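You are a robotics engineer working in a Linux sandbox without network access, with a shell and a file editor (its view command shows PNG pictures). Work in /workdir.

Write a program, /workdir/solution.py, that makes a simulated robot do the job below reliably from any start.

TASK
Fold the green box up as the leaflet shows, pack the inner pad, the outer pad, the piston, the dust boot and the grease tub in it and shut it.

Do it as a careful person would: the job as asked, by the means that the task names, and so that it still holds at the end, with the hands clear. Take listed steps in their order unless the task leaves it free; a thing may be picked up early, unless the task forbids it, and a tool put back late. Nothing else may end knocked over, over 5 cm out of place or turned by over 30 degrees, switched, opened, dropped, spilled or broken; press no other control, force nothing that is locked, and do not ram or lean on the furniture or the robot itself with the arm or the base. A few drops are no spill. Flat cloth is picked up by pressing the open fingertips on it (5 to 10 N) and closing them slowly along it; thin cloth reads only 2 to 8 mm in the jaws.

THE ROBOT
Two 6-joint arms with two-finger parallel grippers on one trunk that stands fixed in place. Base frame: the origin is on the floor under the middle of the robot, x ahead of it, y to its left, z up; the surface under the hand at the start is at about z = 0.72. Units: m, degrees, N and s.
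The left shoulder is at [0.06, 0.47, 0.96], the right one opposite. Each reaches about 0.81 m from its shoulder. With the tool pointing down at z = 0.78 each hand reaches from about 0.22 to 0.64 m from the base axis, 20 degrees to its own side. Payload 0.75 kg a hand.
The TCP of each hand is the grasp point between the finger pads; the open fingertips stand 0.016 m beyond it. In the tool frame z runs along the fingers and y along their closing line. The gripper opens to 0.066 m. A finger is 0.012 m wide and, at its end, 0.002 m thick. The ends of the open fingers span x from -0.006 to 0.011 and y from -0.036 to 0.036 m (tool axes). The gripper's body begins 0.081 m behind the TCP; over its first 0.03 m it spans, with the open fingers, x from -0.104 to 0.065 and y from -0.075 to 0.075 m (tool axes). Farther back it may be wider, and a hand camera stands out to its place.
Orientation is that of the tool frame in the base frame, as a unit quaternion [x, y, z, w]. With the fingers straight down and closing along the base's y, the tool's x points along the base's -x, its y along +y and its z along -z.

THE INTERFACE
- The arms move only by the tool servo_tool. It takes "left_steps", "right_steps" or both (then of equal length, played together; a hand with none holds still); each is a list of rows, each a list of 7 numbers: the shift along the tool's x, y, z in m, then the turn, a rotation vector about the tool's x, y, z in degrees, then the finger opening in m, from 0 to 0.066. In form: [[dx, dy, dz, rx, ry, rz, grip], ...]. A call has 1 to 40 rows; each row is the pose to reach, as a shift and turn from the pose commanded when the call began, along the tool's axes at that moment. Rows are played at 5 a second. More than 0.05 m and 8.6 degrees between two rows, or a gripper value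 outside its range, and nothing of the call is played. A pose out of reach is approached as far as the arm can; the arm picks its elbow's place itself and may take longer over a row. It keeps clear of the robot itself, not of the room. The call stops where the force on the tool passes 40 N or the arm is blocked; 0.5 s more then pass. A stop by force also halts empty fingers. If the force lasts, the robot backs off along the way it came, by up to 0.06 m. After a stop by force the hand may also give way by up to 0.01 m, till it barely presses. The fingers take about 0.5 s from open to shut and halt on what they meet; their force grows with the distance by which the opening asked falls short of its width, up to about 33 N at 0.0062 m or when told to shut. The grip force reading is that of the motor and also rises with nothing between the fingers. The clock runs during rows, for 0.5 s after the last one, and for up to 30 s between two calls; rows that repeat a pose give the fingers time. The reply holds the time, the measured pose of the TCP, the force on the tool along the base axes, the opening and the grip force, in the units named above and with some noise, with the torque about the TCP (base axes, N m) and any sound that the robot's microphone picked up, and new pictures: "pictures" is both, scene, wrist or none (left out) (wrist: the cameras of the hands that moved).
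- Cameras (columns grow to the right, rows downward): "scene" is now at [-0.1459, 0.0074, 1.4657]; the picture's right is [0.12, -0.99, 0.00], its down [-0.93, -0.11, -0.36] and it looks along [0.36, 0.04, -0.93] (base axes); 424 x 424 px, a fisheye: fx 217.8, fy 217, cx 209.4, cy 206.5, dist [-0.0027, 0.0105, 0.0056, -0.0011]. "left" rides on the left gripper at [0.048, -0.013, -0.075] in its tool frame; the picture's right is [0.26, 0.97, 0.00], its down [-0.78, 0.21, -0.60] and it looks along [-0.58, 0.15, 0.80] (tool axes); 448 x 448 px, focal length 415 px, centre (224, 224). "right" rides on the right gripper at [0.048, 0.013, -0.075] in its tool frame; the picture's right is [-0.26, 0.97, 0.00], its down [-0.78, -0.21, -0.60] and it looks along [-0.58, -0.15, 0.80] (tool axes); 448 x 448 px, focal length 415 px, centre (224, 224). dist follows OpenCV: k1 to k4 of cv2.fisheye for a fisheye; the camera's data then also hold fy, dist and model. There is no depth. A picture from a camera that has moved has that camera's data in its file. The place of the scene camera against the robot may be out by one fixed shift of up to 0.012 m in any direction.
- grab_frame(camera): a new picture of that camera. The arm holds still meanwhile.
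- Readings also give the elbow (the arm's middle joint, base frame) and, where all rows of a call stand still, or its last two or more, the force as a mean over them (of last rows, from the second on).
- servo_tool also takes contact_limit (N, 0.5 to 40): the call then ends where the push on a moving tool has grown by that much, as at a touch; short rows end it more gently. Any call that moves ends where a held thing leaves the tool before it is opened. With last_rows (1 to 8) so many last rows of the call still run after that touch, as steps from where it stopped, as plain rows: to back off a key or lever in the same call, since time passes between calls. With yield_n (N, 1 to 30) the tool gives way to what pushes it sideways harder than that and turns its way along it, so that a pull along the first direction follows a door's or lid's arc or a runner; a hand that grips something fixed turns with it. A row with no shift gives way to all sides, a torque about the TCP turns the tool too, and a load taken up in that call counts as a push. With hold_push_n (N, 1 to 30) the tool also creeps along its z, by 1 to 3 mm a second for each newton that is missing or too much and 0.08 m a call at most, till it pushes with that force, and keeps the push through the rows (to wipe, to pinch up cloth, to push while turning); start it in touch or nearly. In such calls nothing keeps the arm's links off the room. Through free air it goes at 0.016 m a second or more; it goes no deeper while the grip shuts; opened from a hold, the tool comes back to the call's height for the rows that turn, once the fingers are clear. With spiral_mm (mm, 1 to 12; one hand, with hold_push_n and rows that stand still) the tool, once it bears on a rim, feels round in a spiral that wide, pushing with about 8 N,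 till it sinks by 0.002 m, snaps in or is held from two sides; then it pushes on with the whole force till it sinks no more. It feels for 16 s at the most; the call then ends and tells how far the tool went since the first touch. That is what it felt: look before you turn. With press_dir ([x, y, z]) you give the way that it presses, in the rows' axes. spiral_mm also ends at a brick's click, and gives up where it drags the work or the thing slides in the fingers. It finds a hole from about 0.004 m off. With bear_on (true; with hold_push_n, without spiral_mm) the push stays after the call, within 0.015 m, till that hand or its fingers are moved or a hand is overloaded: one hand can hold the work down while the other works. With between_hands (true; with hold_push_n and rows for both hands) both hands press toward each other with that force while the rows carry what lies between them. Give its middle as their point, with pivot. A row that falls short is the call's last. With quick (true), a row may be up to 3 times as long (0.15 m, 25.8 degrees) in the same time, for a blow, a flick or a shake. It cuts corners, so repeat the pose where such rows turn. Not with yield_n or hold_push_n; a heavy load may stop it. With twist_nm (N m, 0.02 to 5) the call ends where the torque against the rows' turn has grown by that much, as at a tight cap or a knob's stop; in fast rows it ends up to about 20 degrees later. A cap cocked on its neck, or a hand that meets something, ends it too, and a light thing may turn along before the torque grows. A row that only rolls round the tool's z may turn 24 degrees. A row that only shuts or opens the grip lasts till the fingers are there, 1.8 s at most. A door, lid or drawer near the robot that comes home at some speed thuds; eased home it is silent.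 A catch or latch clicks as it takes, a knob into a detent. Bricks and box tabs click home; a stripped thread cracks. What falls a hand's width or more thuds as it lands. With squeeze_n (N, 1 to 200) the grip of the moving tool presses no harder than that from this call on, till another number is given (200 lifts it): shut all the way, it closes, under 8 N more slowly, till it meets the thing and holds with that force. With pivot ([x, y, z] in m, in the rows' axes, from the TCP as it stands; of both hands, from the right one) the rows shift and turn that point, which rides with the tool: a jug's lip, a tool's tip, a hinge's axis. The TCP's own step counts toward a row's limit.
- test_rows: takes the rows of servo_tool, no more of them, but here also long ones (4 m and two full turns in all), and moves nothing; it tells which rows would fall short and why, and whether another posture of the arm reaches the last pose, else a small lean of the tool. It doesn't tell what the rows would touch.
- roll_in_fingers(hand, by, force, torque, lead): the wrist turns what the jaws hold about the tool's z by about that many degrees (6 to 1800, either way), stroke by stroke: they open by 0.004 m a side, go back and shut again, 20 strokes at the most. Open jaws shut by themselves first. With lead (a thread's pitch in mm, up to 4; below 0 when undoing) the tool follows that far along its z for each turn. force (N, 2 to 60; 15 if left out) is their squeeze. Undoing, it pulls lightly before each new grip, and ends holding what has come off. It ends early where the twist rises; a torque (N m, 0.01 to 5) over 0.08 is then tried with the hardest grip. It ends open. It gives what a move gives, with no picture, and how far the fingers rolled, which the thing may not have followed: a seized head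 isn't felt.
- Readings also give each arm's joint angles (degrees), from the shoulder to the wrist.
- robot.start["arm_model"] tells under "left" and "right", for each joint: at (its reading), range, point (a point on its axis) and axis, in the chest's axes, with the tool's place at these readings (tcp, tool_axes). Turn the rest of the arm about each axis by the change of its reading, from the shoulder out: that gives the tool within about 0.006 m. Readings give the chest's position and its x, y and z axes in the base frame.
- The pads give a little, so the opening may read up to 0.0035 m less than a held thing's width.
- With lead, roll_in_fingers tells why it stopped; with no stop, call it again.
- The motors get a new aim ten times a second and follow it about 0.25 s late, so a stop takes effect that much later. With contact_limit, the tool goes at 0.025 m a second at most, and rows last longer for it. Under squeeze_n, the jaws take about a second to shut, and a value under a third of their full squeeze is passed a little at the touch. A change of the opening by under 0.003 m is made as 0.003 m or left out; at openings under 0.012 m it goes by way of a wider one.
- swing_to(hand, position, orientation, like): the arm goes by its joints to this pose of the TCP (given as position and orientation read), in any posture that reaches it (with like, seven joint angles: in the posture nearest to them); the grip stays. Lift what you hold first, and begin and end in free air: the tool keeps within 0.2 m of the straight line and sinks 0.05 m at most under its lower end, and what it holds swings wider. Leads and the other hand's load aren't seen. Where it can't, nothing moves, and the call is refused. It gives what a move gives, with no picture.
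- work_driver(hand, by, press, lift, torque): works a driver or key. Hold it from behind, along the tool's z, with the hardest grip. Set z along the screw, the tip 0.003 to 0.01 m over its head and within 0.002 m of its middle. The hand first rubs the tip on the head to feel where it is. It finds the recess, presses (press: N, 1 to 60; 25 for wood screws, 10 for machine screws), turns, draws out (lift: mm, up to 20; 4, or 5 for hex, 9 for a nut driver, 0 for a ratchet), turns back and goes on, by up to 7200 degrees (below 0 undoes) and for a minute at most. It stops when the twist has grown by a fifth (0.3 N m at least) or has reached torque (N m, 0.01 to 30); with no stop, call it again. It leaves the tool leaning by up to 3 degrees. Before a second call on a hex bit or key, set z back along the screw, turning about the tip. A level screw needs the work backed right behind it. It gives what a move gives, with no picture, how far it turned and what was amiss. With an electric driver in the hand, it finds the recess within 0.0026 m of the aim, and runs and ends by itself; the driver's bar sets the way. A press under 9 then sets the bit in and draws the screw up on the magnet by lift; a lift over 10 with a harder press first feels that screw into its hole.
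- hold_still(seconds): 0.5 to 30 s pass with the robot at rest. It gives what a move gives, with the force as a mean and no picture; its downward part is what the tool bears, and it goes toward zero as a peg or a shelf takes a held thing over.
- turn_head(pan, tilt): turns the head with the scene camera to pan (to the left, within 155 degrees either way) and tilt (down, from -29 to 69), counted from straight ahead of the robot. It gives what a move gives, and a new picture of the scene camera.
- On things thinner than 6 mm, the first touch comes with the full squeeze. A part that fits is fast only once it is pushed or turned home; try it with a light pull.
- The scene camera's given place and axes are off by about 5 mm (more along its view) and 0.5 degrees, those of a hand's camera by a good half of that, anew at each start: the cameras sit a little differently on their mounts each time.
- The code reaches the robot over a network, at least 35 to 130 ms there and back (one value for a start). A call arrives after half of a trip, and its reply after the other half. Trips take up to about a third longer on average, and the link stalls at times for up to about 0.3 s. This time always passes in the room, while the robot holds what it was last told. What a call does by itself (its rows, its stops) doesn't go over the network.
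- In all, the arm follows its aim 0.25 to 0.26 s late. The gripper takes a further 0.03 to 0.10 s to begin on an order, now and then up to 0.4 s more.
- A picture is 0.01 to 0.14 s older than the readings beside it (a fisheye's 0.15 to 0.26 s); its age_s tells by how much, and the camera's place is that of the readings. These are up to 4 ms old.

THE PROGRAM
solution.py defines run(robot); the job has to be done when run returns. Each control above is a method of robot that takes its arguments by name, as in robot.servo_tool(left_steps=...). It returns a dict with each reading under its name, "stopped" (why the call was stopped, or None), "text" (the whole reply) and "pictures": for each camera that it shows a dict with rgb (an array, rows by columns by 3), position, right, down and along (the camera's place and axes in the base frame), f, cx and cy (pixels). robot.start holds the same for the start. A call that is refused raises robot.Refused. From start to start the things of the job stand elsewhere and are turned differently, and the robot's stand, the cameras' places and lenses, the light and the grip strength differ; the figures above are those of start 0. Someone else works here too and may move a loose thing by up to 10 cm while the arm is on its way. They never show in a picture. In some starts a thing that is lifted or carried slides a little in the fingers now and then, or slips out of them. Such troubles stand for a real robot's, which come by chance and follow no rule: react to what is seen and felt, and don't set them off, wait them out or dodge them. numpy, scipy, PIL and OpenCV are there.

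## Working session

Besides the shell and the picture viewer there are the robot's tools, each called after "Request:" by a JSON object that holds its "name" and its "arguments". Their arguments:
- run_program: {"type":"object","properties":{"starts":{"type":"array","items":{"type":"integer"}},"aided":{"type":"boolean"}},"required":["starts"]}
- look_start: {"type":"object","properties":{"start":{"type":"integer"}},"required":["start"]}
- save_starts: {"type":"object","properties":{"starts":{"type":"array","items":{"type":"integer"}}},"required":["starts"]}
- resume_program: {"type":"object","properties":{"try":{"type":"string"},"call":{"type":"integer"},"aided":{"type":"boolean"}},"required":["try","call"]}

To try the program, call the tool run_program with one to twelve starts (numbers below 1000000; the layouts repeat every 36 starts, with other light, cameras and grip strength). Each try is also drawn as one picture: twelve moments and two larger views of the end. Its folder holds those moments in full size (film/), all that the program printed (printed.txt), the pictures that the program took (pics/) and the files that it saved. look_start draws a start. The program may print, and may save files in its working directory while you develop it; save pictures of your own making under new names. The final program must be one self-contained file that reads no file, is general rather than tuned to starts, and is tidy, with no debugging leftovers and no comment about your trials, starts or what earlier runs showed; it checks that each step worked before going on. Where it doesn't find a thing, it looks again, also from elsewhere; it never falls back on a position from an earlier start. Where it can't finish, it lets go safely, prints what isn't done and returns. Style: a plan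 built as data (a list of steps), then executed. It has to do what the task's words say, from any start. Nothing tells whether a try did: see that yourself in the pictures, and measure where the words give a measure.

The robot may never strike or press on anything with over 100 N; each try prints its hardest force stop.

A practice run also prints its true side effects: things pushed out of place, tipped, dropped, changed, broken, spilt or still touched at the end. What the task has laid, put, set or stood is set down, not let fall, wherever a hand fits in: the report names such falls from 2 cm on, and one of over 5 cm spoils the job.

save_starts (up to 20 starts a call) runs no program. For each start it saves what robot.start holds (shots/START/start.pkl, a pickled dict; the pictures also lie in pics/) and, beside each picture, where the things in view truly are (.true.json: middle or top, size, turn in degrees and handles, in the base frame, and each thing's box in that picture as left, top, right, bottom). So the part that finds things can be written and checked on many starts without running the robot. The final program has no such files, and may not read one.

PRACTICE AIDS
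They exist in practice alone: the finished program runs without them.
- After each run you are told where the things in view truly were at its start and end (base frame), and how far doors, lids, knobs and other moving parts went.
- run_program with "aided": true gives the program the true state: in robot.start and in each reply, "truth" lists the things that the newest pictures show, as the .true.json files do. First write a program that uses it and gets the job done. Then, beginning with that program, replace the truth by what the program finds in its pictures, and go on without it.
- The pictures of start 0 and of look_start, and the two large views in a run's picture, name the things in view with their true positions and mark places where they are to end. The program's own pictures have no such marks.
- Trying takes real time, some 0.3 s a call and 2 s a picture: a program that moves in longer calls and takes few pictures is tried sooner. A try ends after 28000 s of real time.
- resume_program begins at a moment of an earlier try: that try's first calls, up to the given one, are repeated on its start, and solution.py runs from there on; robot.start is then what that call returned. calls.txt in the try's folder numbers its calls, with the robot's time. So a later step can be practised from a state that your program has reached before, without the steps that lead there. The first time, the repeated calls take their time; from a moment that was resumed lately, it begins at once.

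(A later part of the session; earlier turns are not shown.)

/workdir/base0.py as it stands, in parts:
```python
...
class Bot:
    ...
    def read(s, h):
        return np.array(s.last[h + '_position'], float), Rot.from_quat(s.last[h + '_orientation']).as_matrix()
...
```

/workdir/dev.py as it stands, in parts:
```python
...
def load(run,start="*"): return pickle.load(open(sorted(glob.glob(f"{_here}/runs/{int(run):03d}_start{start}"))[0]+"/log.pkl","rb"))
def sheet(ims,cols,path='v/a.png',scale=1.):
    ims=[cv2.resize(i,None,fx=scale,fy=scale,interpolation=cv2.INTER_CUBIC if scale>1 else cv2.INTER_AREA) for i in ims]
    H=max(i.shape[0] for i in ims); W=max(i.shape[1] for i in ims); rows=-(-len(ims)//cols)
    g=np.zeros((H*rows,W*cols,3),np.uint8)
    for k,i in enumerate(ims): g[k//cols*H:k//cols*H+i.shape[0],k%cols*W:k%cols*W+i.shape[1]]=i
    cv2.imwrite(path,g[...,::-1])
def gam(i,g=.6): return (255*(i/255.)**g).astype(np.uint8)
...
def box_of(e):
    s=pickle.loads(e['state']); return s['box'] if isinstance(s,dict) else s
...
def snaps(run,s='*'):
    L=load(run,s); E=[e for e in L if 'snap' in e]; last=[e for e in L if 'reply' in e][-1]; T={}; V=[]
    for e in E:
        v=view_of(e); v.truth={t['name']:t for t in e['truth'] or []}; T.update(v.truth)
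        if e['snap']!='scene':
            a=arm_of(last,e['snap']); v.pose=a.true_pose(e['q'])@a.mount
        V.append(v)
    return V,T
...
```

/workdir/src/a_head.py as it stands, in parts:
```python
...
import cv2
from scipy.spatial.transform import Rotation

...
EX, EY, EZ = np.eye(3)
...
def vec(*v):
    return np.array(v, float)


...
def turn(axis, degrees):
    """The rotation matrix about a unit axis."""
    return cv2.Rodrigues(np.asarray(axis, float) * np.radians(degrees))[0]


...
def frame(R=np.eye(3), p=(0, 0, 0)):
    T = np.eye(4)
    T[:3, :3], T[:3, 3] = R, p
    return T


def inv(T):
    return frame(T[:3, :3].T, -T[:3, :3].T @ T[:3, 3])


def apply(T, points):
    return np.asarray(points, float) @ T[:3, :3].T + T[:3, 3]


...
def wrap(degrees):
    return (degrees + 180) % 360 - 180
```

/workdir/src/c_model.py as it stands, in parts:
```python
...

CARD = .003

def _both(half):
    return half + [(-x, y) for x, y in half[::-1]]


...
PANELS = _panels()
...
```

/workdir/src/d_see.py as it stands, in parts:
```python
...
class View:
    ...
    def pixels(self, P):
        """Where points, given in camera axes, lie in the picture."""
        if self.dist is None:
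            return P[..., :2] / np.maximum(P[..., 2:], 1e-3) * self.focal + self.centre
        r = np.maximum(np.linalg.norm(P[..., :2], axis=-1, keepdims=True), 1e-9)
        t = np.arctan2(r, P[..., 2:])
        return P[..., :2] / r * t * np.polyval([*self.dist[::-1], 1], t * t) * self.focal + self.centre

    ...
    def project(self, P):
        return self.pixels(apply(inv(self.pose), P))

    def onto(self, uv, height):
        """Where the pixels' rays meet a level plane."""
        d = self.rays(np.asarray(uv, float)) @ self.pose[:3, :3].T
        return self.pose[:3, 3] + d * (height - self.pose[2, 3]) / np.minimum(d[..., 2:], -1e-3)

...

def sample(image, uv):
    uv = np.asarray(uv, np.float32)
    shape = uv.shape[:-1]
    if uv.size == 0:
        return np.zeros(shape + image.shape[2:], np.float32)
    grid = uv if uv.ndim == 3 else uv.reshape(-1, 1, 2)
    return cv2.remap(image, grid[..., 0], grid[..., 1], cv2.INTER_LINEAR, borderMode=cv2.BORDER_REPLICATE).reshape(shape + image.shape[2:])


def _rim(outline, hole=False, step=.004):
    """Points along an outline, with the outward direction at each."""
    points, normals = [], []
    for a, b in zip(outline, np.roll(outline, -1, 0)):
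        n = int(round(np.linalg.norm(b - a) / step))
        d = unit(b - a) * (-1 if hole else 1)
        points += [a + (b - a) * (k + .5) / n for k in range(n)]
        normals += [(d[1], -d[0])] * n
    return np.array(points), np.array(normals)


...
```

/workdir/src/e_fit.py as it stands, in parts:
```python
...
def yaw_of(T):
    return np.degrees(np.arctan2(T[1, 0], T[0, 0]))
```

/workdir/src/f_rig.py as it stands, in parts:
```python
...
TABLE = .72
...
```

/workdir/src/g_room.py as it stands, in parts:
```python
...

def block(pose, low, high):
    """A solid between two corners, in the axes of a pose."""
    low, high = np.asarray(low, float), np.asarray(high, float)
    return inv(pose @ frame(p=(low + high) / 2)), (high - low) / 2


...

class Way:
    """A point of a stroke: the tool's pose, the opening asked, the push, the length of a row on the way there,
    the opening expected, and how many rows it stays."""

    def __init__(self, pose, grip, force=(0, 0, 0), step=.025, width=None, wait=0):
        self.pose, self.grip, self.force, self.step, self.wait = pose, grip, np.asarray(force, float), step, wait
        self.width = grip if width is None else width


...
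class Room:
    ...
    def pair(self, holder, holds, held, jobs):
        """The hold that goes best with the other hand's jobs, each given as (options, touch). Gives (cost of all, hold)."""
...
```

View /workdir/v/a.png

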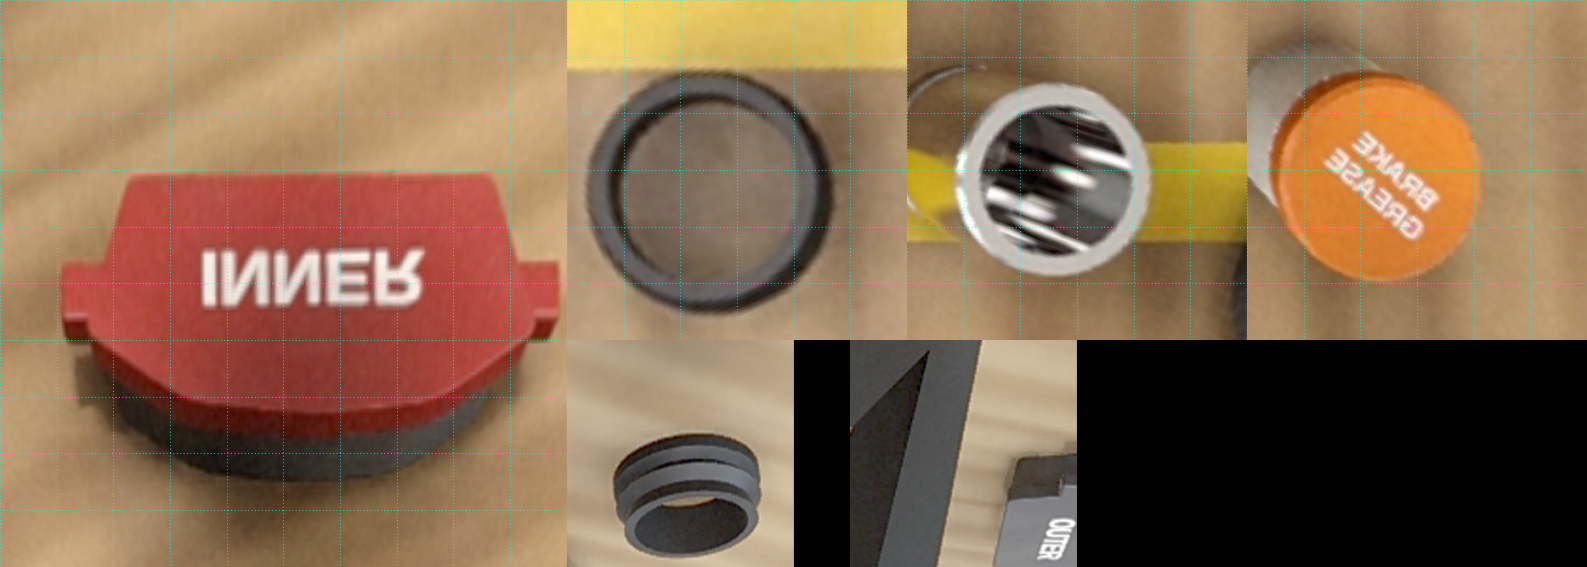

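```bash
cd /workdir && git init -q 2>/dev/null; cp -r src old/src_ctx7; cat > src/e_parts.py <<'E'
# ---------------------------------------------------------------- finding the parts
# A part is an upright solid of one tone. Its pose is the one at which that tone ends just where its outline should be seen.

def ramp(x, zero, one):
    return np.clip((x - zero) / (one - zero), 0, 1)


def tones(view):
    """For each pixel, from 0 to 1, how red, orange, dark, grey, blue or like the bare bench it is."""
    if not hasattr(view, 'tones'):
        r, g, b = cv2.split(cv2.GaussianBlur(view.rgb, (0, 0), .7) + 4)
        warm, yellow = np.log(r / g), np.log(g / b)
        grey = ramp(np.abs(warm + yellow), .42, .2) * ramp(np.abs(warm), .3, .18)
        view.tones = {'red': ramp(warm, .35, .6) * ramp(yellow, .45, .25),
                      'orange': np.maximum(ramp(warm, .3, .48) * ramp(yellow, .45, .65), ramp(r, 215, 245) * ramp(warm, .15, .22)),
                      'dark': np.maximum(grey * ramp(view.light, 150, 110), ramp(view.light, 22, 10)),
                      'grey': grey,
                      'blue': ramp(warm, -.05, -.12) * ramp(yellow, -.08, -.16),
                      'wood': ramp(warm, .08, .14) * ramp(warm, .46, .38) * ramp(yellow, .17, .25) * ramp(view.light, 12, 20)}
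    return view.tones


def disc(radius):
    return np.array([(np.cos(a), np.sin(a)) for a in np.radians(np.arange(0, 360, 15))]) * radius


class Part:
    """A loose part: its outline in millimetres, its height, its tone and how far down that goes, and how hard it may be squeezed."""

    def __init__(self, name, outline, height, tone, toned, squeeze):
        self.name, self.outline, self.height, self.tone, self.toned, self.squeeze = name, np.array(outline) / 1000, height, tone, toned, squeeze
        self.rim, self.normal = _rim(self.outline)
        self.half = self.outline.max(0)
        self.round = np.ptp(self.half) < .002

    def solid(self, pose):
        return block(pose, (*-self.half, 0), (*self.half, self.height))

    def match(self, view, poses):
        """For each pose (x, y, yaw), how sharply the tone ends at the outline, and the share of the outline that is in view."""
        c, s = np.cos(np.radians(poses[:, 2:])), np.sin(np.radians(poses[:, 2:]))
        rim, normal = (np.stack([c * p[:, 0] - s * p[:, 1], s * p[:, 0] + c * p[:, 1]], -1) for p in (self.rim, self.normal))
        rim = rim + poses[:, None, :2]
        near = ((view.pose[:2, 3] - rim) * normal).sum(-1, keepdims=True) > 0
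        z = self.level + self.height - near * self.toned
        inner, edge, outer, beyond = (view.project(np.concatenate([rim + normal * d, z], -1)) for d in (-.0032, -.0012, .0012, .004))
        seen = view.inside(beyond, 0) & (sample(view.hidden, beyond) + sample(view.hidden, inner) < .5)
        tone = [sample(tones(view)[self.tone], uv) for uv in (inner, edge, outer, beyond)]
        sharp = (tone[0] + tone[1] - tone[2] - tone[3]) / 2
        return (sharp * seen).sum(1) / np.maximum(seen.sum(1), .7 * seen.shape[1]), seen.mean(1)

    def guesses(self, view, middle, reach, cell=.003):
        """The few places and turns at which a rough pattern of the part fits a picture best."""
        grid = np.arange(-reach - .06, reach + .06, cell)
        x, y = np.meshgrid(middle[0] + grid, middle[1] + grid)
        P = apply(inv(view.pose), np.stack([x, y, np.full(x.shape, self.level + self.height - self.toned / 2)], -1))
        uv = view.pixels(P)
        known = view.inside(uv, 0) & (P[..., 2] > .02) & (sample(view.hidden, uv) < .5)
        tone, size, fits = (sample(tones(view)[self.tone], uv) * known).astype(np.float32), int(.058 / cell), []
        yaws = [0] if self.round else range(0, 360, 15)
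        for yaw in yaws:
            shape = np.zeros((2 * size + 1,) * 2, np.uint8)
            cv2.fillPoly(shape, [np.round((self.outline @ turn(EZ, yaw)[:2, :2].T / cell + size) * 16).astype(np.int32)], 1, shift=4)
            core, wide, wider = (f(shape, cv2.getStructuringElement(cv2.MORPH_ELLIPSE, (k, k))) for f, k in ((cv2.erode, 7), (cv2.dilate, 3), (cv2.dilate, 7)))
            inside, outside = (shape - core).astype(np.float32), (wider - wide).astype(np.float32)
            fits.append(cv2.filter2D(tone, -1, inside / inside.sum() - outside / outside.sum()))
        best, which = np.max(fits, 0), np.argmax(fits, 0)
        peaks = np.argwhere((best == cv2.dilate(best, np.ones((7, 7)))) & (best > .2) & (np.hypot(x - middle[0], y - middle[1]) < reach))
        return [vec(x[k], y[k], yaws[which[k]]) for k in sorted(map(tuple, peaks), key=lambda k: -best[k])[:4]]

    def find(self, view, middle, reach, level=TABLE):
        """The part's pose within reach of a place, and how well it matches (0 to 1)."""
        self.level, found = level, (None, 0.)
        steps = np.array([(i, j, k) for i in (0, -1, 1) for j in (0, -1, 1) for k in ([0] if self.round else (0, -1, 1))]) * vec(.001, .001, 1.5)
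        for guess in self.guesses(view, middle, reach):
            for pose in [guess] if self.round else [guess, guess + (0, 0, 180)]:
                for scale in (3, 3, 2, 1, 1, 1, .4, .4):
                    score = self.match(view, pose + scale * steps)[0]
                    pose = pose + scale * steps[score.argmax()]
                if score.max() > found[1]:
                    found = (frame(turn(EZ, pose[2]), (*pose[:2], level)), score.max())
        return found


PAD = _both([(32, -21), (36, -5.5), (44, -5.5), (44, 4), (39, 4), (37.5, 7), (23, 18.3), (8, 20.8)])
PARTS = {part.name: part for part in (Part('inner pad', PAD, .016, 'red', .005, 22), Part('outer pad', PAD, .016, 'dark', .014, 22),
                                      Part('piston', disc(17), .026, 'grey', .001, 15), Part('dust boot', disc(21.3), .015, 'dark', .013, 5),
                                      Part('grease tub', disc(18.2), .024, 'orange', .005, 8))}


E
sed -i '/^TABLE = .72$/d' src/f_rig.py && sed -i 's/^CARD = .003$/TABLE, CARD = .72, .003/' src/c_model.py
cat > /tmp/s6.py <<'E'
import sys,time; sys.path.insert(0,'/workdir')
from dev import *
for s in map(int,sys.argv[1:]):
    V,T=snaps(64,s)
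    for n,p in PARTS.items():
        o=f'{s} {n:10s}'; t0=time.time()
        for v in V:
            if v.hand=='scene': continue
            P,sc=p.find(v,(.45,-.15),.5)
            if P is None: continue
            d=(P[:2,3]-T[n]['centre'][:2])*1000
            if np.hypot(*d)<15: o+=' [%.2f %.0f %.0f%s]'%(sc,*d,'' if p.round else ' %.0f'%wrap(yaw_of(P)-T[n]['yaw']))
            elif sc>.3: o+=' X%.2f@%.2f,%.2f'%(sc,*P[:2,3])
        print(o,'%.1fs'%(time.time()-t0))
E
python3 /tmp/s6.py 0 21 7 29
```

```text
0 inner pad  [0.87 -4 3 1] [0.96 -5 3 0] X0.31@0.39,-0.55 [0.62 -8 2 -1] [0.76 -4 3 0] [0.35 -2 5 -2] [0.70 -6 2 -1] [0.72 -6 3 -2] 2.3s
0 outer pad  X0.39@0.17,0.04 [0.47 -6 1 -1] X0.38@0.17,-0.29 X0.40@0.27,-0.28 X0.43@0.45,-0.32 [0.44 -12 -4 162] [0.59 -4 2 -1] [0.57 -4 2 -0] X0.31@0.37,-0.13 X0.44@0.35,-0.15 2.3s
0 piston     [0.97 -5 2] X0.37@0.38,-0.20 X0.39@0.38,-0.33 X0.41@0.37,-0.44 X0.47@0.57,-0.14 X0.35@0.61,0.05 [1.00 -4 2] [1.00 -4 2] X0.39@0.54,-0.13 0.3s
0 dust boot  [0.88 -5 2] [0.83 -6 4] X0.35@0.45,-0.33 X0.33@0.42,-0.25 X0.49@0.58,-0.12 X0.41@0.58,-0.14 X0.50@0.58,-0.14 [0.94 -8 0] [0.96 -7 3] 0.3s
0 grease tub [1.00 -5 2] [0.88 -6 2] X0.34@0.37,-0.45 [0.48 -5 3] [0.97 -6 1] [0.97 -6 2] 0.2s
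21 inner pad  [0.92 5 -0 -0] [0.92 2 -2 -1] X0.37@0.18,-0.54 [0.88 6 -1 -0] [0.35 3 -0 3] 1.9s
21 outer pad  [0.50 4 -4 8] X0.31@0.50,0.03 [0.60 6 -2 4] X0.41@0.67,-0.52 [0.76 5 -1 -2] [0.70 8 -2 0] [0.71 4 0 1] [0.52 12 1 -10] X0.34@0.61,0.20 2.2s
21 piston     [0.72 3 1] X0.32@0.47,0.06 X0.31@0.52,0.34 [0.96 6 -0] [0.98 3 -3] X0.38@0.46,0.01 X0.49@0.48,0.03 X0.39@0.61,-0.31 [1.00 5 -2] X0.64@0.59,0.20 0.3s
21 dust boot  X0.45@0.49,0.04 X0.43@0.49,0.04 X0.49@0.47,0.02 [0.68 3 0] X0.50@0.47,0.01 X0.54@0.47,0.01 X0.51@0.47,0.01 [0.93 -0 1] 0.3s
21 grease tub [0.85 9 0] [0.76 5 -1] [0.73 1 1] 0.2s
7 inner pad  [0.91 7 -4 -0] [0.51 7 -2 0] [0.51 7 -2 2] [0.55 7 -1 0] [0.55 6 -2 1] 2.1s
7 outer pad  X0.31@0.16,0.18 X0.40@0.21,-0.01 X0.40@0.16,0.12 [0.88 7 -4 1] [0.85 6 -3 -0] X0.38@0.34,-0.33 X0.39@0.68,-0.50 X0.33@0.83,-0.05 X0.35@0.21,-0.21 X0.34@0.21,-0.20 X0.38@0.21,-0.21 X0.36@0.20,0.05 2.5s
7 piston     X0.34@0.16,0.10 X0.45@0.46,0.01 [0.97 5 -2] X0.44@0.37,-0.15 X0.53@0.22,-0.33 X0.35@0.60,-0.49 X0.36@0.61,0.17 X0.48@0.46,-0.01 X0.48@0.46,-0.02 X0.51@0.33,-0.12 X0.49@0.33,-0.12 X0.62@0.51,-0.05 0.3s
7 dust boot  X0.35@0.50,0.01 [0.65 3 -5] [0.70 4 -3] X0.35@0.22,-0.33 X0.40@0.67,-0.49 [0.59 7 2] X0.54@0.34,-0.12 X0.55@0.34,-0.12 X0.56@0.34,-0.12 X0.54@0.34,-0.12 [0.83 2 2] 0.3s
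7 grease tub [0.50 8 1] [0.89 9 1] [0.89 5 -5] X0.32@0.31,-0.50 [0.92 7 -1] [0.98 4 -2] 0.2s
29 inner pad  [0.89 9 6 0] X0.35@0.43,-0.61 [0.95 9 8 0] [0.95 9 8 0] [0.95 10 7 0] [0.93 7 7 -1] 2.1s
29 outer pad  X0.39@0.19,0.06 X0.38@0.17,0.25 [0.52 10 10 1] X0.30@0.42,-0.27 X0.45@0.29,-0.27 X0.38@0.75,-0.43 [0.51 6 6 5] X0.46@0.52,-0.00 X0.38@0.49,-0.02 X0.44@0.52,-0.00 X0.46@0.61,-0.03 2.3s
29 piston     [0.96 9 8] [0.87 8 6] X0.38@0.30,-0.23 X0.53@0.50,-0.26 X0.42@0.61,-0.02 [0.99 9 7] [0.99 8 7] [1.00 9 7] X0.65@0.48,-0.04 [0.48 6 7] 0.3s
29 dust boot  [0.88 8 9] X0.47@0.28,-0.26 X0.42@0.44,-0.24 [0.76 7 9] [0.88 8 6] [0.88 7 7] [0.70 7 7] [0.82 7 7] X0.36@0.24,-0.10 0.3s
29 grease tub [0.41 8 8] [0.99 8 6] X0.30@0.39,-0.45 [0.95 8 6] [0.95 8 7] [0.56 8 6] [0.96 6 6] 0.2s
```

```bash
cd /workdir && cat > /tmp/s7.py <<'E'
import sys,time; sys.path.insert(0,'/workdir')
from dev import *
ims=[]
for s,k,n in ((0,8,'outer pad'),(0,14,'outer pad'),(29,8,'outer pad'),(29,16,'outer pad'),(7,8,'dust boot'),(21,8,'dust boot')):
    V,T=snaps(64,s); v=V[k]; p=PARTS[n]; P,sc=p.find(v,T[n]['centre'],.03)
    c=v.project(apply(P,(0,0,.01))).astype(int); c=np.clip(c,70,378)
    for im in (gam(v.rgb.astype(np.uint8)),(tones(v)['dark'][...,None]*(255,255,255)).astype(np.uint8)):
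        im=cv2.resize(im,None,fx=2,fy=2,interpolation=cv2.INTER_NEAREST)
        for z in (p.height,):
            for u in v.project(apply(P,np.c_[p.rim,np.full(len(p.rim),z)])): cv2.circle(im,tuple(np.round(u*2+.5).astype(int).tolist()),1,(255,0,255),-1)
        ims.append(im[2*c[1]-140:2*c[1]+140,2*c[0]-140:2*c[0]+140])
    print(sc)
sheet(ims[::2]+ims[1::2],6)
E
python3 /tmp/s7.py
```

```text
0.4738017772806102
0.590453706938645
0.4893739963399953Traceback (most recent call last):
  File "/tmp/s7.py", line 6, in <module>
    c=v.project(apply(P,(0,0,.01))).astype(int); c=np.clip(c,70,378)
                ~~~~~^^^^^^^^^^^^^
  File "/workdir/src/a_head.py", line 43, in apply
    return np.asarray(points, float) @ T[:3, :3].T + T[:3, 3]
                                       ~^^^^^^^^
TypeError: 'NoneType' object is not subscriptable
```

View /workdir/v/a.png

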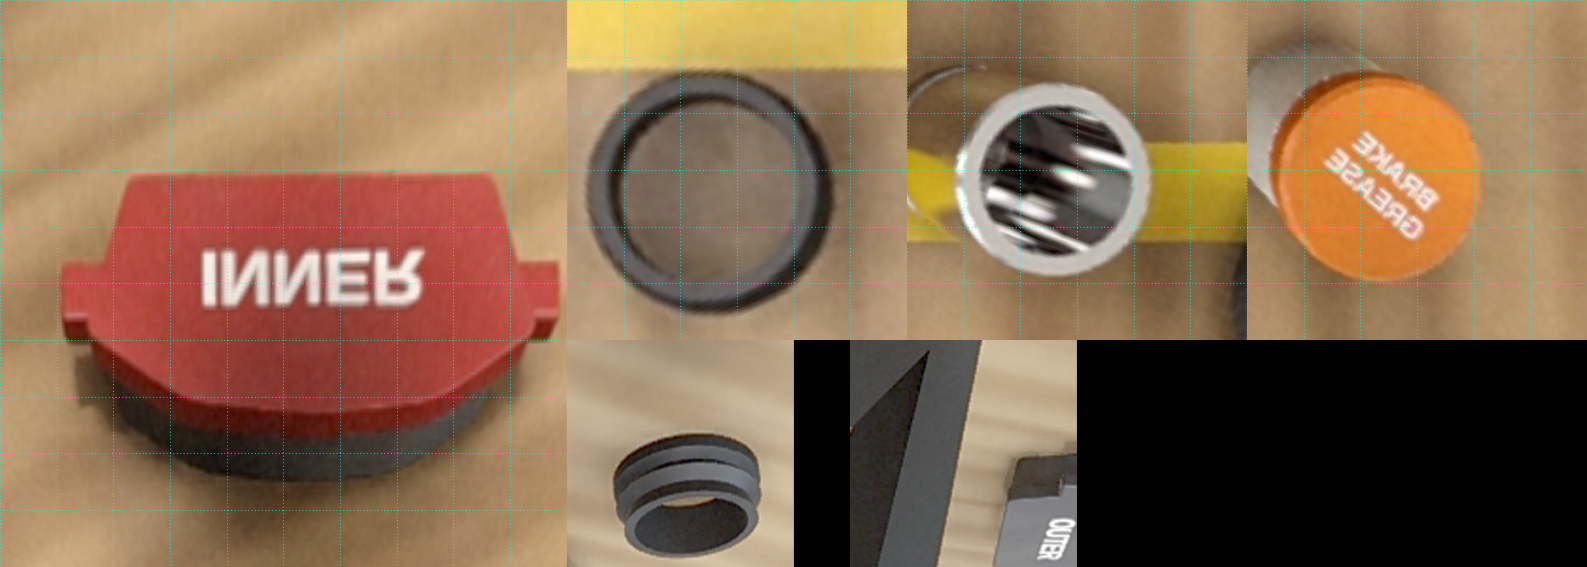

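```bash
cd /workdir && python3 - <<'E'
s=open('src/e_parts.py').read()
a=s.index('class Part:')
s=s[:a]+'''class Part:
    """A loose part. Its layers of the one tone are each an outline, a hole and two depths under its top, in millimetres."""

    def __init__(self, name, height, tone, squeeze, *layers):
        self.name, self.height, self.tone, self.squeeze, self.layers = name, height, tone, squeeze, layers
        self.half = np.max(layers[0][0], 0) / 1000
        self.round = np.ptp(self.half) < .002

    def solid(self, pose):
        return block(pose, (*-self.half, 0), (*self.half, self.height))

    def shadow(self, toward, yaw, cell, size):
        """A mask of the part as it shows in the plane of its top, from a camera that lies this far to the side for each unit of height."""
        mask = np.zeros((2 * size + 1,) * 2, np.uint8)
        for outline, hole, start, end in self.layers:
            for depth in np.linspace(start, end, 2 + int((end - start) * np.linalg.norm(toward))):
                shapes = [(np.array(shape) @ turn(EZ, yaw)[:2, :2].T + toward * depth) / 1000 for shape in (outline, hole) if shape is not None]
                cv2.fillPoly(mask, [np.round((shape / cell + size) * 16).astype(np.int32) for shape in shapes], 1, shift=4)
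        return mask

    def guesses(self, view, top, middle, reach, cell=.003):
        """The few places and turns at which a rough pattern of the part fits a picture best."""
        grid = np.arange(-reach - .06, reach + .06, cell)
        x, y = np.meshgrid(middle[0] + grid, middle[1] + grid)
        P = apply(inv(view.pose), np.stack([x, y, np.full(x.shape, top - self.layers[-1][3] / 2000)], -1))
        uv = view.pixels(P)
        known = view.inside(uv, 0) & (P[..., 2] > .02) & (sample(view.hidden, uv) < .5)
        tone, fits = (sample(tones(view)[self.tone], uv) * known).astype(np.float32), []
        yaws = [0] if self.round else range(0, 180, 15)
        for yaw in yaws:
            inside = self.shadow(np.zeros(2), yaw, cell, 20)
            wide, wider = (cv2.dilate(cv2.morphologyEx(inside, cv2.MORPH_CLOSE, np.ones((13, 13))), cv2.getStructuringElement(cv2.MORPH_ELLIPSE, (k, k))) for k in (3, 7))
            fits.append(cv2.filter2D(tone, -1, inside / inside.sum() - (wider - wide) / (wider - wide).sum()))
        best, which = np.max(fits, 0), np.argmax(fits, 0)
        peaks = np.argwhere((best == cv2.dilate(best, np.ones((7, 7)))) & (best > .15) & (np.hypot(x - middle[0], y - middle[1]) < reach))
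        peaks = sorted(map(tuple, peaks), key=lambda k: -best[k])[:4]
        return [vec(x[k], y[k], yaws[which[k]] + flip) for k in peaks for flip in ([0] if self.round else (0, 180))]

    def refine(self, view, top, pose, scales):
        """Shifts and turns a pose (x, y, yaw) until the tone ends most sharply at the part's outline. Gives it with that sharpness."""
        cell, size = .0005, 180
        mask = self.shadow((view.pose[:2, 3] - pose[:2]) / (view.pose[2, 3] - top), pose[2], cell, size)
        rim = np.vstack([c[::8, 0] for c in cv2.findContours(mask, cv2.RETR_LIST, cv2.CHAIN_APPROX_NONE)[0] if len(c) > 60])
        soft = cv2.GaussianBlur(mask.astype(np.float32), (0, 0), 3)
        normal = -np.stack([slope[rim[:, 1], rim[:, 0]] for slope in np.gradient(soft)[::-1]], 1)
        normal /= np.linalg.norm(normal, axis=1, keepdims=True) + 1e-9
        probes, yaw = (rim - size) * cell + normal * vec(-.003, -.0014, .0008, .003)[:, None, None], pose[2]
        steps = np.array([(i, j, k) for i in (0, -1, 1) for j in (0, -1, 1) for k in ([0] if self.round else (0, -1, 1))]) * vec(.001, .001, 1.5)
        for scale in scales:
            poses = pose + scale * steps
            uv = view.project(np.array([apply(frame(turn(EZ, a - yaw), (x, y, top)), np.pad(probes, ((0, 0), (0, 0), (0, 1)))) for x, y, a in poses]))
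            seen = (view.inside(uv, 0) & (sample(view.hidden, uv) < .5)).all(1)
            sharp = np.tensordot(sample(tones(view)[self.tone], uv), (.5, .5, -.5, -.5), (1, 0))
            score = (sharp * seen).sum(1) / np.maximum(seen.sum(1), .75 * len(rim))
            pose = poses[score.argmax()]
        return score.max(), pose

    def find(self, view, middle, reach, level=TABLE):
        """The part's pose within reach of a place, and how well it matches (0 to 1)."""
        top = level + self.height
        rough = [self.refine(view, top, guess, (3, 3, 3, 2, 1)) for guess in self.guesses(view, top, middle, reach)]
        if not rough:
            return None, 0.
        score, (x, y, yaw) = self.refine(view, top, max(rough, key=lambda pair: pair[0])[1], (1, 1, .4, .4))
        return frame(turn(EZ, yaw), (x, y, level)), score


PLATE = _both([(32, -21), (36, -5.5), (44, -5.5), (44, 4), (39, 4), (37.5, 7), (23, 18.3), (8, 20.8)])
LINING = _both([(30, -19), (35.5, 6), (22, 16.5), (8, 19)])
PARTS = {part.name: part for part in (
    Part('inner pad', .016, 'red', 22, (PLATE, None, 0, 5)),
    Part('outer pad', .016, 'dark', 22, (PLATE, None, 0, 5), (LINING, None, 5, 16)),
    Part('piston', .026, 'grey', 15, (disc(17), None, 0, 1)),
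    Part('dust boot', .016, 'dark', 5, (disc(21.5), disc(16), 3, 13), (disc(19), disc(16), 0, 16)),
    Part('grease tub', .024, 'orange', 8, (disc(18), None, 0, 5)))}


'''
s=s.replace("""'dark': np.maximum(grey * ramp(view.light, 150, 110), ramp(view.light, 22, 10)),""","""'dark': np.maximum(grey * ramp(view.light, 150, 110), ramp(view.light / (cv2.dilate(view.light, np.ones((5, 5))) + 1), .7, .5) * ramp(view.light, 80, 50)),""")
s=s.replace("    shape = uv.shape[:-1]\n","    shape = uv.shape[:-1]\n")
open('src/e_parts.py','w').write(s)
E
sed -i 's/    grid = uv if uv.ndim == 3 else uv.reshape(-1, 1, 2)/    grid = uv.reshape(-1, uv.shape[-2] if uv.ndim > 2 else 1, 2)/' src/d_see.py
python3 /tmp/s6.py 0 21 7 29 | grep -E 'outer|boot|0 pis'
```

```text
0 outer pad  [0.63 -4 3 -0] X0.39@0.45,-0.31 X0.40@0.45,-0.32 [0.52 -6 4 -6] [0.61 -3 4 0] [0.58 -3 4 -0] X0.37@0.37,-0.14 1.8s
0 piston     [0.96 -4 2] X0.34@0.37,-0.20 X0.35@0.38,-0.33 X0.42@0.48,-0.27 X0.44@0.57,-0.14 X0.32@0.61,0.04 [1.00 -4 2] [1.00 -4 2] X0.41@0.54,-0.13 0.4s
0 dust boot  [0.93 -5 2] [0.94 -6 3] X0.37@0.26,-0.27 X0.34@0.85,0.14 [0.88 -5 2] [0.91 -6 3] 0.4s
21 outer pad  X0.40@0.17,0.24 [0.55 7 -1 -4] [0.21 9 6 -31] [0.73 7 0 0] X0.37@0.54,-0.22 [0.81 5 -1 -1] [0.62 8 -3 1] [0.52 4 1 0] [0.42 10 0 -6] X0.32@0.61,0.20 1.7s
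21 dust boot  [0.77 7 -1] [0.60 3 -1] X0.54@0.49,0.04 X0.35@0.56,-0.25 X0.36@0.47,0.01 [0.61 4 0] 0.4s
7 outer pad  X0.40@0.21,0.05 X0.43@0.16,0.19 [0.90 7 -4 0] [0.89 6 -3 0] X0.32@0.25,-0.34 X0.45@0.41,-0.37 X0.33@0.82,0.17 X0.40@0.21,-0.21 X0.40@0.21,-0.21 X0.36@0.20,0.07 X0.36@0.20,0.07 2.0s
7 dust boot  [0.92 5 -5] [0.83 3 -3] [0.83 7 1] X0.31@0.34,-0.12 [0.59 5 -3] 0.5s
29 outer pad  X0.36@0.17,0.21 [0.83 10 11 0] X0.36@0.19,-0.02 X0.41@0.29,-0.27 X0.45@0.75,-0.43 [0.59 8 9 0] X0.34@0.51,-0.01 X0.37@0.51,-0.01 X0.31@0.51,-0.01 X0.44@0.62,-0.02 1.7s
29 dust boot  [0.83 9 10] X0.37@0.28,-0.26 [0.89 8 9] [0.88 10 8] [0.89 10 9] [0.72 11 9] X0.84@0.51,-0.01 0.4s
```

```bash
cd /workdir && cat > /tmp/s7.py <<'E'
import sys,time; sys.path.insert(0,'/workdir')
from dev import *
ims=[]
for s,k,n in ((0,8,'outer pad'),(0,14,'outer pad'),(0,15,'outer pad'),(29,12,'outer pad'),(21,8,'outer pad'),(21,14,'outer pad')):
    V,T=snaps(64,s); v=V[k]; p=PARTS[n]; P,sc=p.find(v,T[n]['centre'],.03)
    if P is None: continue
    top=TABLE+p.height; g=np.arange(-130,130)*.0005; x,y=np.meshgrid(P[0,3]+g,P[1,3]+g); uv=v.project(np.stack([x,y,0*x+top],-1))
    m=p.shadow((v.pose[:2,3]-P[:2,3])/(v.pose[2,3]-top),yaw_of(P),.0005,130)
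    for im in (gam(sample(v.rgb,uv).astype(np.uint8)),(sample(tones(v)['dark'],uv)[...,None]*(255,255,255)).astype(np.uint8)):
        im=im.copy(); cv2.drawContours(im,cv2.findContours(m,cv2.RETR_LIST,cv2.CHAIN_APPROX_NONE)[0],-1,(255,0,255),1); ims.append(im)
    print(sc)
sheet(ims[::2]+ims[1::2],len(ims)//2)
E
python3 /tmp/s7.py
```

```text
0.6334197080994209
0.6076893460160743
0.5787497309487901
0.5916252242857778
0.7312935252294455
0.5243313257123462
```

View /workdir/v/a.png

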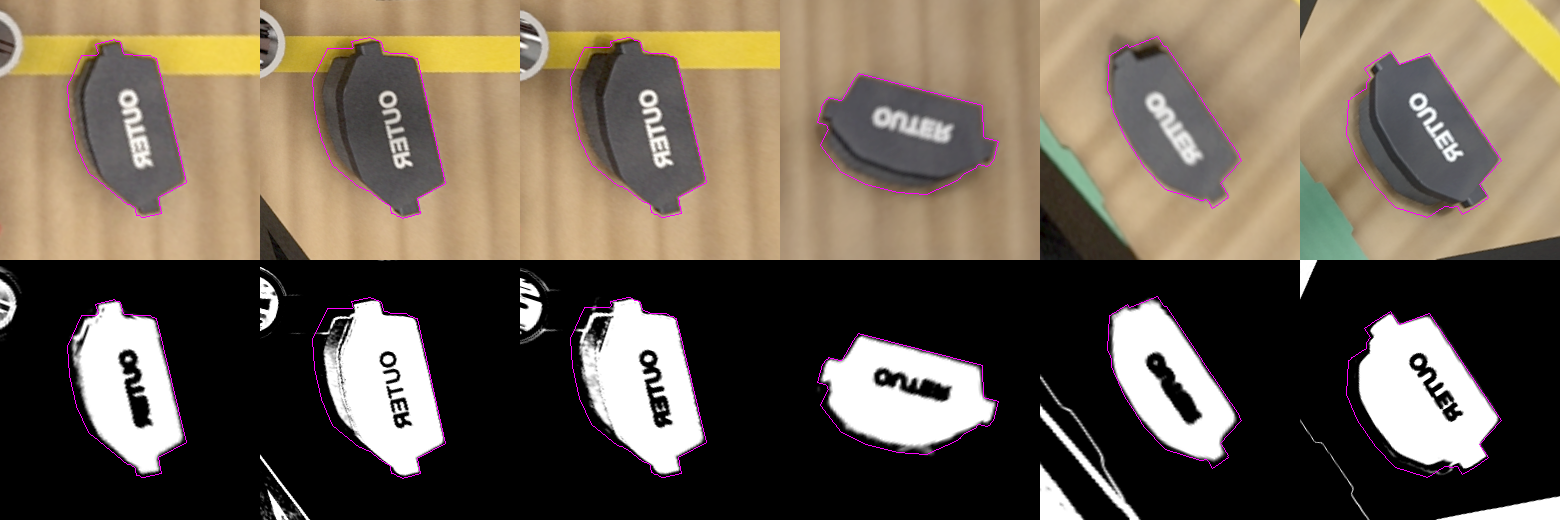

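```bash
cd /workdir && python3 - <<'E'
s=open('src/e_parts.py').read()
s=s.replace("LINING = _both([(30, -19), (35.5, 6), (22, 16.5), (8, 19)])","LINING = _both([(27.5, -17), (32, 4), (20, 14), (8, 16.5)])")
s=s.replace("np.maximum(grey * ramp(view.light, 150, 110), ","np.maximum(ramp(np.abs(warm + yellow), .5, .3) * ramp(np.abs(warm), .3, .2) * ramp(view.light, 150, 110), ")
open('src/e_parts.py','w').write(s)
E
cat > src/f_map.py <<'E'
# ---------------------------------------------------------------- a map of the bench
# Where a ray ends on bare bench, nothing stands in its way. What no such ray has passed through is taken as solid.

def block(pose, low, high):
    """A solid between two corners, in the axes of a pose."""
    low, high = np.asarray(low, float), np.asarray(high, float)
    return inv(pose @ frame(p=(low + high) / 2)), (high - low) / 2


def distances(points, solids):
    """How far each point lies outside of the nearest solid."""
    if not solids:
        return np.full(len(points), 1.)
    T, half = (np.array(column) for column in zip(*solids))
    d = np.abs(points @ T[:, :3, :3].transpose(0, 2, 1) + T[:, None, :3, 3]) - half[:, None]
    return (np.linalg.norm(np.maximum(d, 0), axis=2) + np.minimum(d.max(2), 0)).min(0)


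DECK = block(np.eye(4), (-.5, -.8, TABLE + .02), (.183, .8, .836))
BENCH = block(np.eye(4), (0, -1, 0), (1.2, 1, TABLE))


def blank_solids(pose):
    return [block(pose, (*outline.min(0), 0), (*outline.max(0), CARD)) for _, _, _, outline in PANELS.values()]


class Bench:
    """The bench's extent, the bare places on it, and the heights of what stands on it apart from the job's own things."""
    CORNER, CELL, SHAPE = vec(.1, -.8, TABLE), .006, (130, 260, 50)

    def __init__(self, views, own):
        grid = self.CORNER + self.CELL * np.moveaxis(np.indices(self.SHAPE, np.float32), 0, -1)
        self.places = grid[:, :, 0]
        covered = (distances(self.places.reshape(-1, 3), own) < .008).reshape(self.SHAPE[:2])
        empty, bare, seen = np.zeros(self.SHAPE, bool), np.zeros(self.SHAPE[:2], bool), np.zeros(self.SHAPE[:2], bool)
        for view in views:
            wood, known = self.bare_pixels(view, own)
            P = apply(inv(view.pose), grid)
            uv = view.pixels(P)
            shown = view.inside(uv, 0) & (P[..., 2] > .03)
            through = shown & (sample(np.maximum(wood, tones(view)['blue'] > .5).astype(np.float32), uv) > .9)
            empty[:, :, 2:] |= through[:, :, 2:]
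            bare |= shown[:, :, 0] & (sample(wood, uv[:, :, 0]) > .9)
            seen |= shown[:, :, 0] & (sample(known, uv[:, :, 0]) > .5)
        hull = cv2.convexHull(cv2.findNonZero(cv2.morphologyEx(bare.astype(np.uint8), cv2.MORPH_OPEN, np.ones((4, 4)))))
        self.top = cv2.fillConvexPoly(np.zeros(self.SHAPE[:2], np.uint8), hull, 1) > 0
        self.bare = (bare | covered) & self.top
        standing = cv2.morphologyEx((seen & self.top & ~self.bare).astype(np.uint8), cv2.MORPH_OPEN, np.ones((2, 2))) > 0
        solid = np.logical_and.accumulate(~empty, 2) & standing[:, :, None]
        self.heights = solid.sum(2) * self.CELL
        self.field = (ndimage.distance_transform_edt(~solid) - .5) * self.CELL

    @staticmethod
    def bare_pixels(view, own):
        """Which pixels show bare bench or the flat blank, and which show the bench's level at all and not the robot."""
        uv = np.moveaxis(np.indices(view.light.shape[::-1], np.float32), 0, -1).transpose(1, 0, 2)
        known = (view.hidden < .5) & (np.maximum(*(-view.onto(uv, z)[..., 0] for z in (.836, .8))) < -.19)
        wood = tones(view)['wood'] > .5
        green = view.share > .15
        wood[green] = distances(view.onto(uv[green], TABLE), own) < .008
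        size = 3 if view.dist is not None else 7
        wood = cv2.morphologyEx((wood & known).astype(np.uint8), cv2.MORPH_OPEN, np.ones((size, size)))
        return wood.astype(np.float32), known.astype(np.float32)

    def clearance(self, points):
        """How far each point is from what stands on the bench."""
        return ndimage.map_coordinates(self.field, ((points - self.CORNER) / self.CELL).T, order=1, mode='nearest')


E
python3 - <<'E'
import re
s=open('/workdir/src/g_room.py').read()
a=s.index('def block('); b=s.index('class Way:')
open('/workdir/src/g_room.py','w').write(s[:a]+s[b:])
s=open('/workdir/src/a_head.py').read().replace("from scipy.spatial","from scipy import ndimage\nfrom scipy.spatial"); open('/workdir/src/a_head.py','w').write(s)
E
cat > /tmp/s8.py <<'E'
import sys,time; sys.path.insert(0,'/workdir')
from dev import *
ims=[]
for s in (0,21,7,29):
    V,T=snaps(64,s); B=box_of([e for e in load(64,s) if 'reply' in e][-1]); t0=time.time()
    own=blank_solids(B); poses={}
    for n,p in PARTS.items():
        P,sc=max((p.find(v,T[n]['centre'],.05) for v in V[8:13]),key=lambda r:r[1]); own.append(p.solid(P)); poses[n]=P; print(n,round(sc,2),end=' ')
    b=Bench(V[:13],own); print(time.time()-t0)
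    pickle.dump((vars(b),B,poses),open(f'/tmp/bench{s}.pkl','wb'))
    im=cv2.applyColorMap(np.clip(b.heights*255/.16,0,255).astype(np.uint8),cv2.COLORMAP_JET)[...,::-1].copy()
    im[b.heights==0]=(90,90,90); im[b.bare]=(230,210,170); im[~b.top]=0
    im=cv2.resize(im[::-1,::-1],None,fx=3,fy=3,interpolation=cv2.INTER_NEAREST)
    for y in np.arange(-.7,.7,.1): u=int((.757-y)/.002); im[::6,u]=255
    for x in np.arange(.2,.8,.1): u=int((.877-x)/.002); im[u,::6]=255
    ims.append(im)
sheet(ims,2)
E
python3 /tmp/s8.py
```

```text
inner pad 0.94 outer pad 0.82 piston 0.96 dust boot 0.85 grease tub 0.97 Traceback (most recent call last):
  File "/tmp/s8.py", line 9, in <module>
    b=Bench(V[:13],own); print(time.time()-t0)
  File "/workdir/src/f_map.py", line 41, in __init__
    through = shown & (sample(np.maximum(wood, tones(view)['blue'] > .5).astype(np.float32), uv) > .9)
                       ~~~~~~^^^^^^^^^^^^^^^^^^^^^^^^^^^^^^^^^^^^^^^^^^^^^^^^^^^^^^^^^^^^^^^^^^^
  File "/workdir/src/d_see.py", line 56, in sample
    return cv2.remap(image, grid[..., 0], grid[..., 1], cv2.INTER_LINEAR, borderMode=cv2.BORDER_REPLICATE).reshape(shape + image.shape[2:])
           ~~~~~~~~~^^^^^^^^^^^^^^^^^^^^^^^^^^^^^^^^^^^^^^^^^^^^^^^^^^^^^^^^^^^^^^^^^^^^^^^^^^^^^^^^^^^^^^
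cv2.error: OpenCV(4.12.0) /io/opencv/modules/imgproc/src/imgwarp.cpp:1713: error: (-215:Assertion failed) dst.cols < SHRT_MAX && dst.rows < SHRT_MAX && src.cols < SHRT_MAX && src.rows < SHRT_MAX in function 'remap'
```

View /workdir/v/a.png

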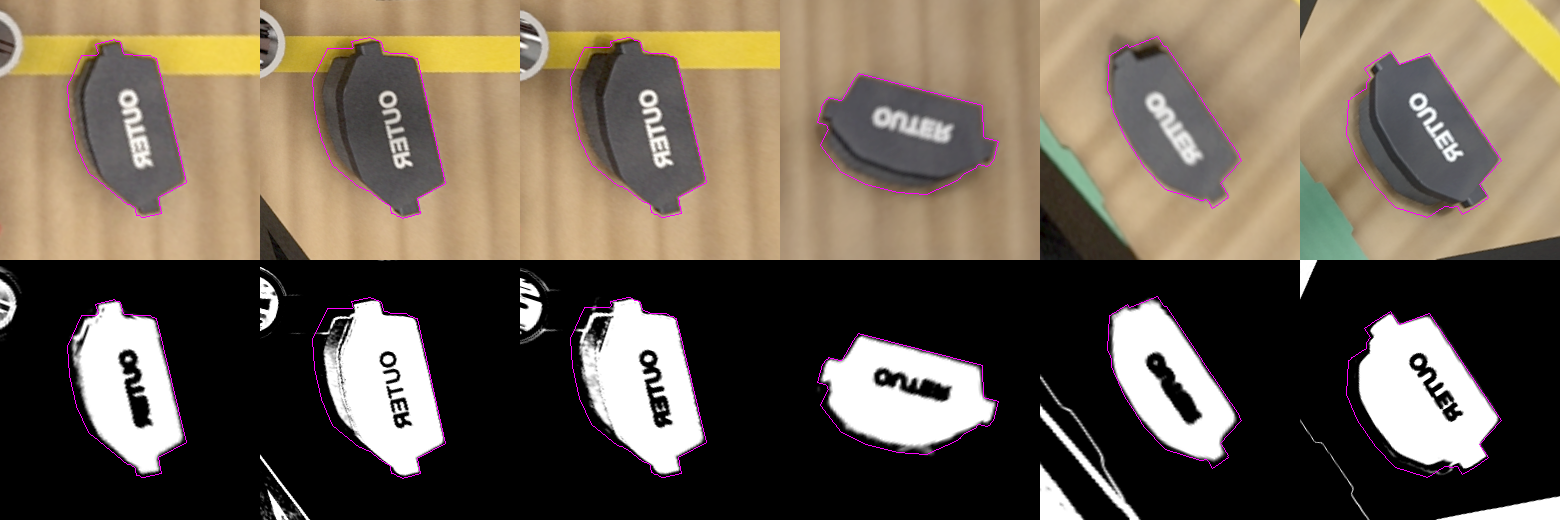

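```bash
cd /workdir && python3 - <<'E'
s=open('src/f_map.py').read()
a=s.index('    def __init__(self, views, own):'); b=s.index('    @staticmethod')
s=s[:a]+'''    def __init__(self, views, own):
        self.places = self.CORNER + self.CELL * np.moveaxis(np.indices((*self.SHAPE[:2], 1)), 0, -1)[:, :, 0]
        masks = [self.bare_pixels(view, own) for view in views]

        def shows(view, mask, points):
            P = apply(inv(view.pose), points)
            uv = view.pixels(P)
            return view.inside(uv, 0) & (P[..., 2] > .03) & (sample(mask.astype(np.float32), uv) > .9)

        def opened(mask, size):
            return cv2.morphologyEx(mask.astype(np.uint8), cv2.MORPH_OPEN, np.ones((size, size)))

        bare, seen = (np.any([shows(view, pair[k], self.places) for view, pair in zip(views, masks)], 0) for k in (0, 1))
        self.top = cv2.fillConvexPoly(np.zeros(self.SHAPE[:2], np.uint8), cv2.convexHull(cv2.findNonZero(opened(bare, 4))), 1) > 0
        self.bare = self.top & (bare | (distances(self.places.reshape(-1, 3), own) < .008).reshape(bare.shape))
        standing = opened(seen & self.top & ~self.bare, 2) > 0
        columns = self.places[standing][:, None] + np.outer(np.arange(self.SHAPE[2]), EZ * self.CELL)
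        solid = np.zeros(self.SHAPE, bool)
        solid[standing] = ~np.any([shows(view, pair[0] | (tones(view)['blue'] > .5), columns) for view, pair in zip(views, masks)], 0)
        solid[standing, :2] = True
        solid = ndimage.binary_propagation(solid & (np.arange(self.SHAPE[2]) == 0), mask=solid)
        solid = np.logical_or.accumulate(solid[:, :, ::-1], 2)[:, :, ::-1]
        self.heights = solid.sum(2) * self.CELL
        self.field = (ndimage.distance_transform_edt(~solid) - .5) * self.CELL

'''+s[b:]
s=s.replace("""        wood = cv2.morphologyEx((wood & known).astype(np.uint8), cv2.MORPH_OPEN, np.ones((size, size)))
        return wood.astype(np.float32), known.astype(np.float32)""","""        return cv2.morphologyEx((wood & known).astype(np.uint8), cv2.MORPH_OPEN, np.ones((size, size))) > 0, known""")
open('src/f_map.py','w').write(s)
s=open('src/d_see.py').read()
a=s.index('def sample('); b=s.index('def _rim(')
s=s[:a]+'''def sample(image, uv):
    """An image's values at pixels given in an array of any shape."""
    uv = np.asarray(uv, np.float32)
    flat = uv.reshape(-1, 2)
    grid = np.pad(flat, ((0, 256 - len(flat) % 256), (0, 0))).reshape(-1, 256, 2)
    values = cv2.remap(image, grid, None, cv2.INTER_LINEAR, borderMode=cv2.BORDER_REPLICATE)
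    return values.reshape((-1,) + image.shape[2:])[:len(flat)].reshape(uv.shape[:-1] + image.shape[2:])


'''+s[b:]
open('src/d_see.py','w').write(s)
E
python3 /tmp/s8.py
```

```text
inner pad 0.94 outer pad 0.82 piston 0.96 dust boot 0.85 grease tub 0.97 2.2557215690612793
inner pad 0.9 outer pad 0.86 piston 0.97 dust boot 0.8 grease tub 0.83 1.8852670192718506
inner pad 0.87 outer pad 0.82 piston 0.9 dust boot 0.93 grease tub 0.88 2.116020917892456
inner pad 0.86 outer pad 0.84 piston 0.92 dust boot 0.88 grease tub 0.95 2.1103756427764893
```

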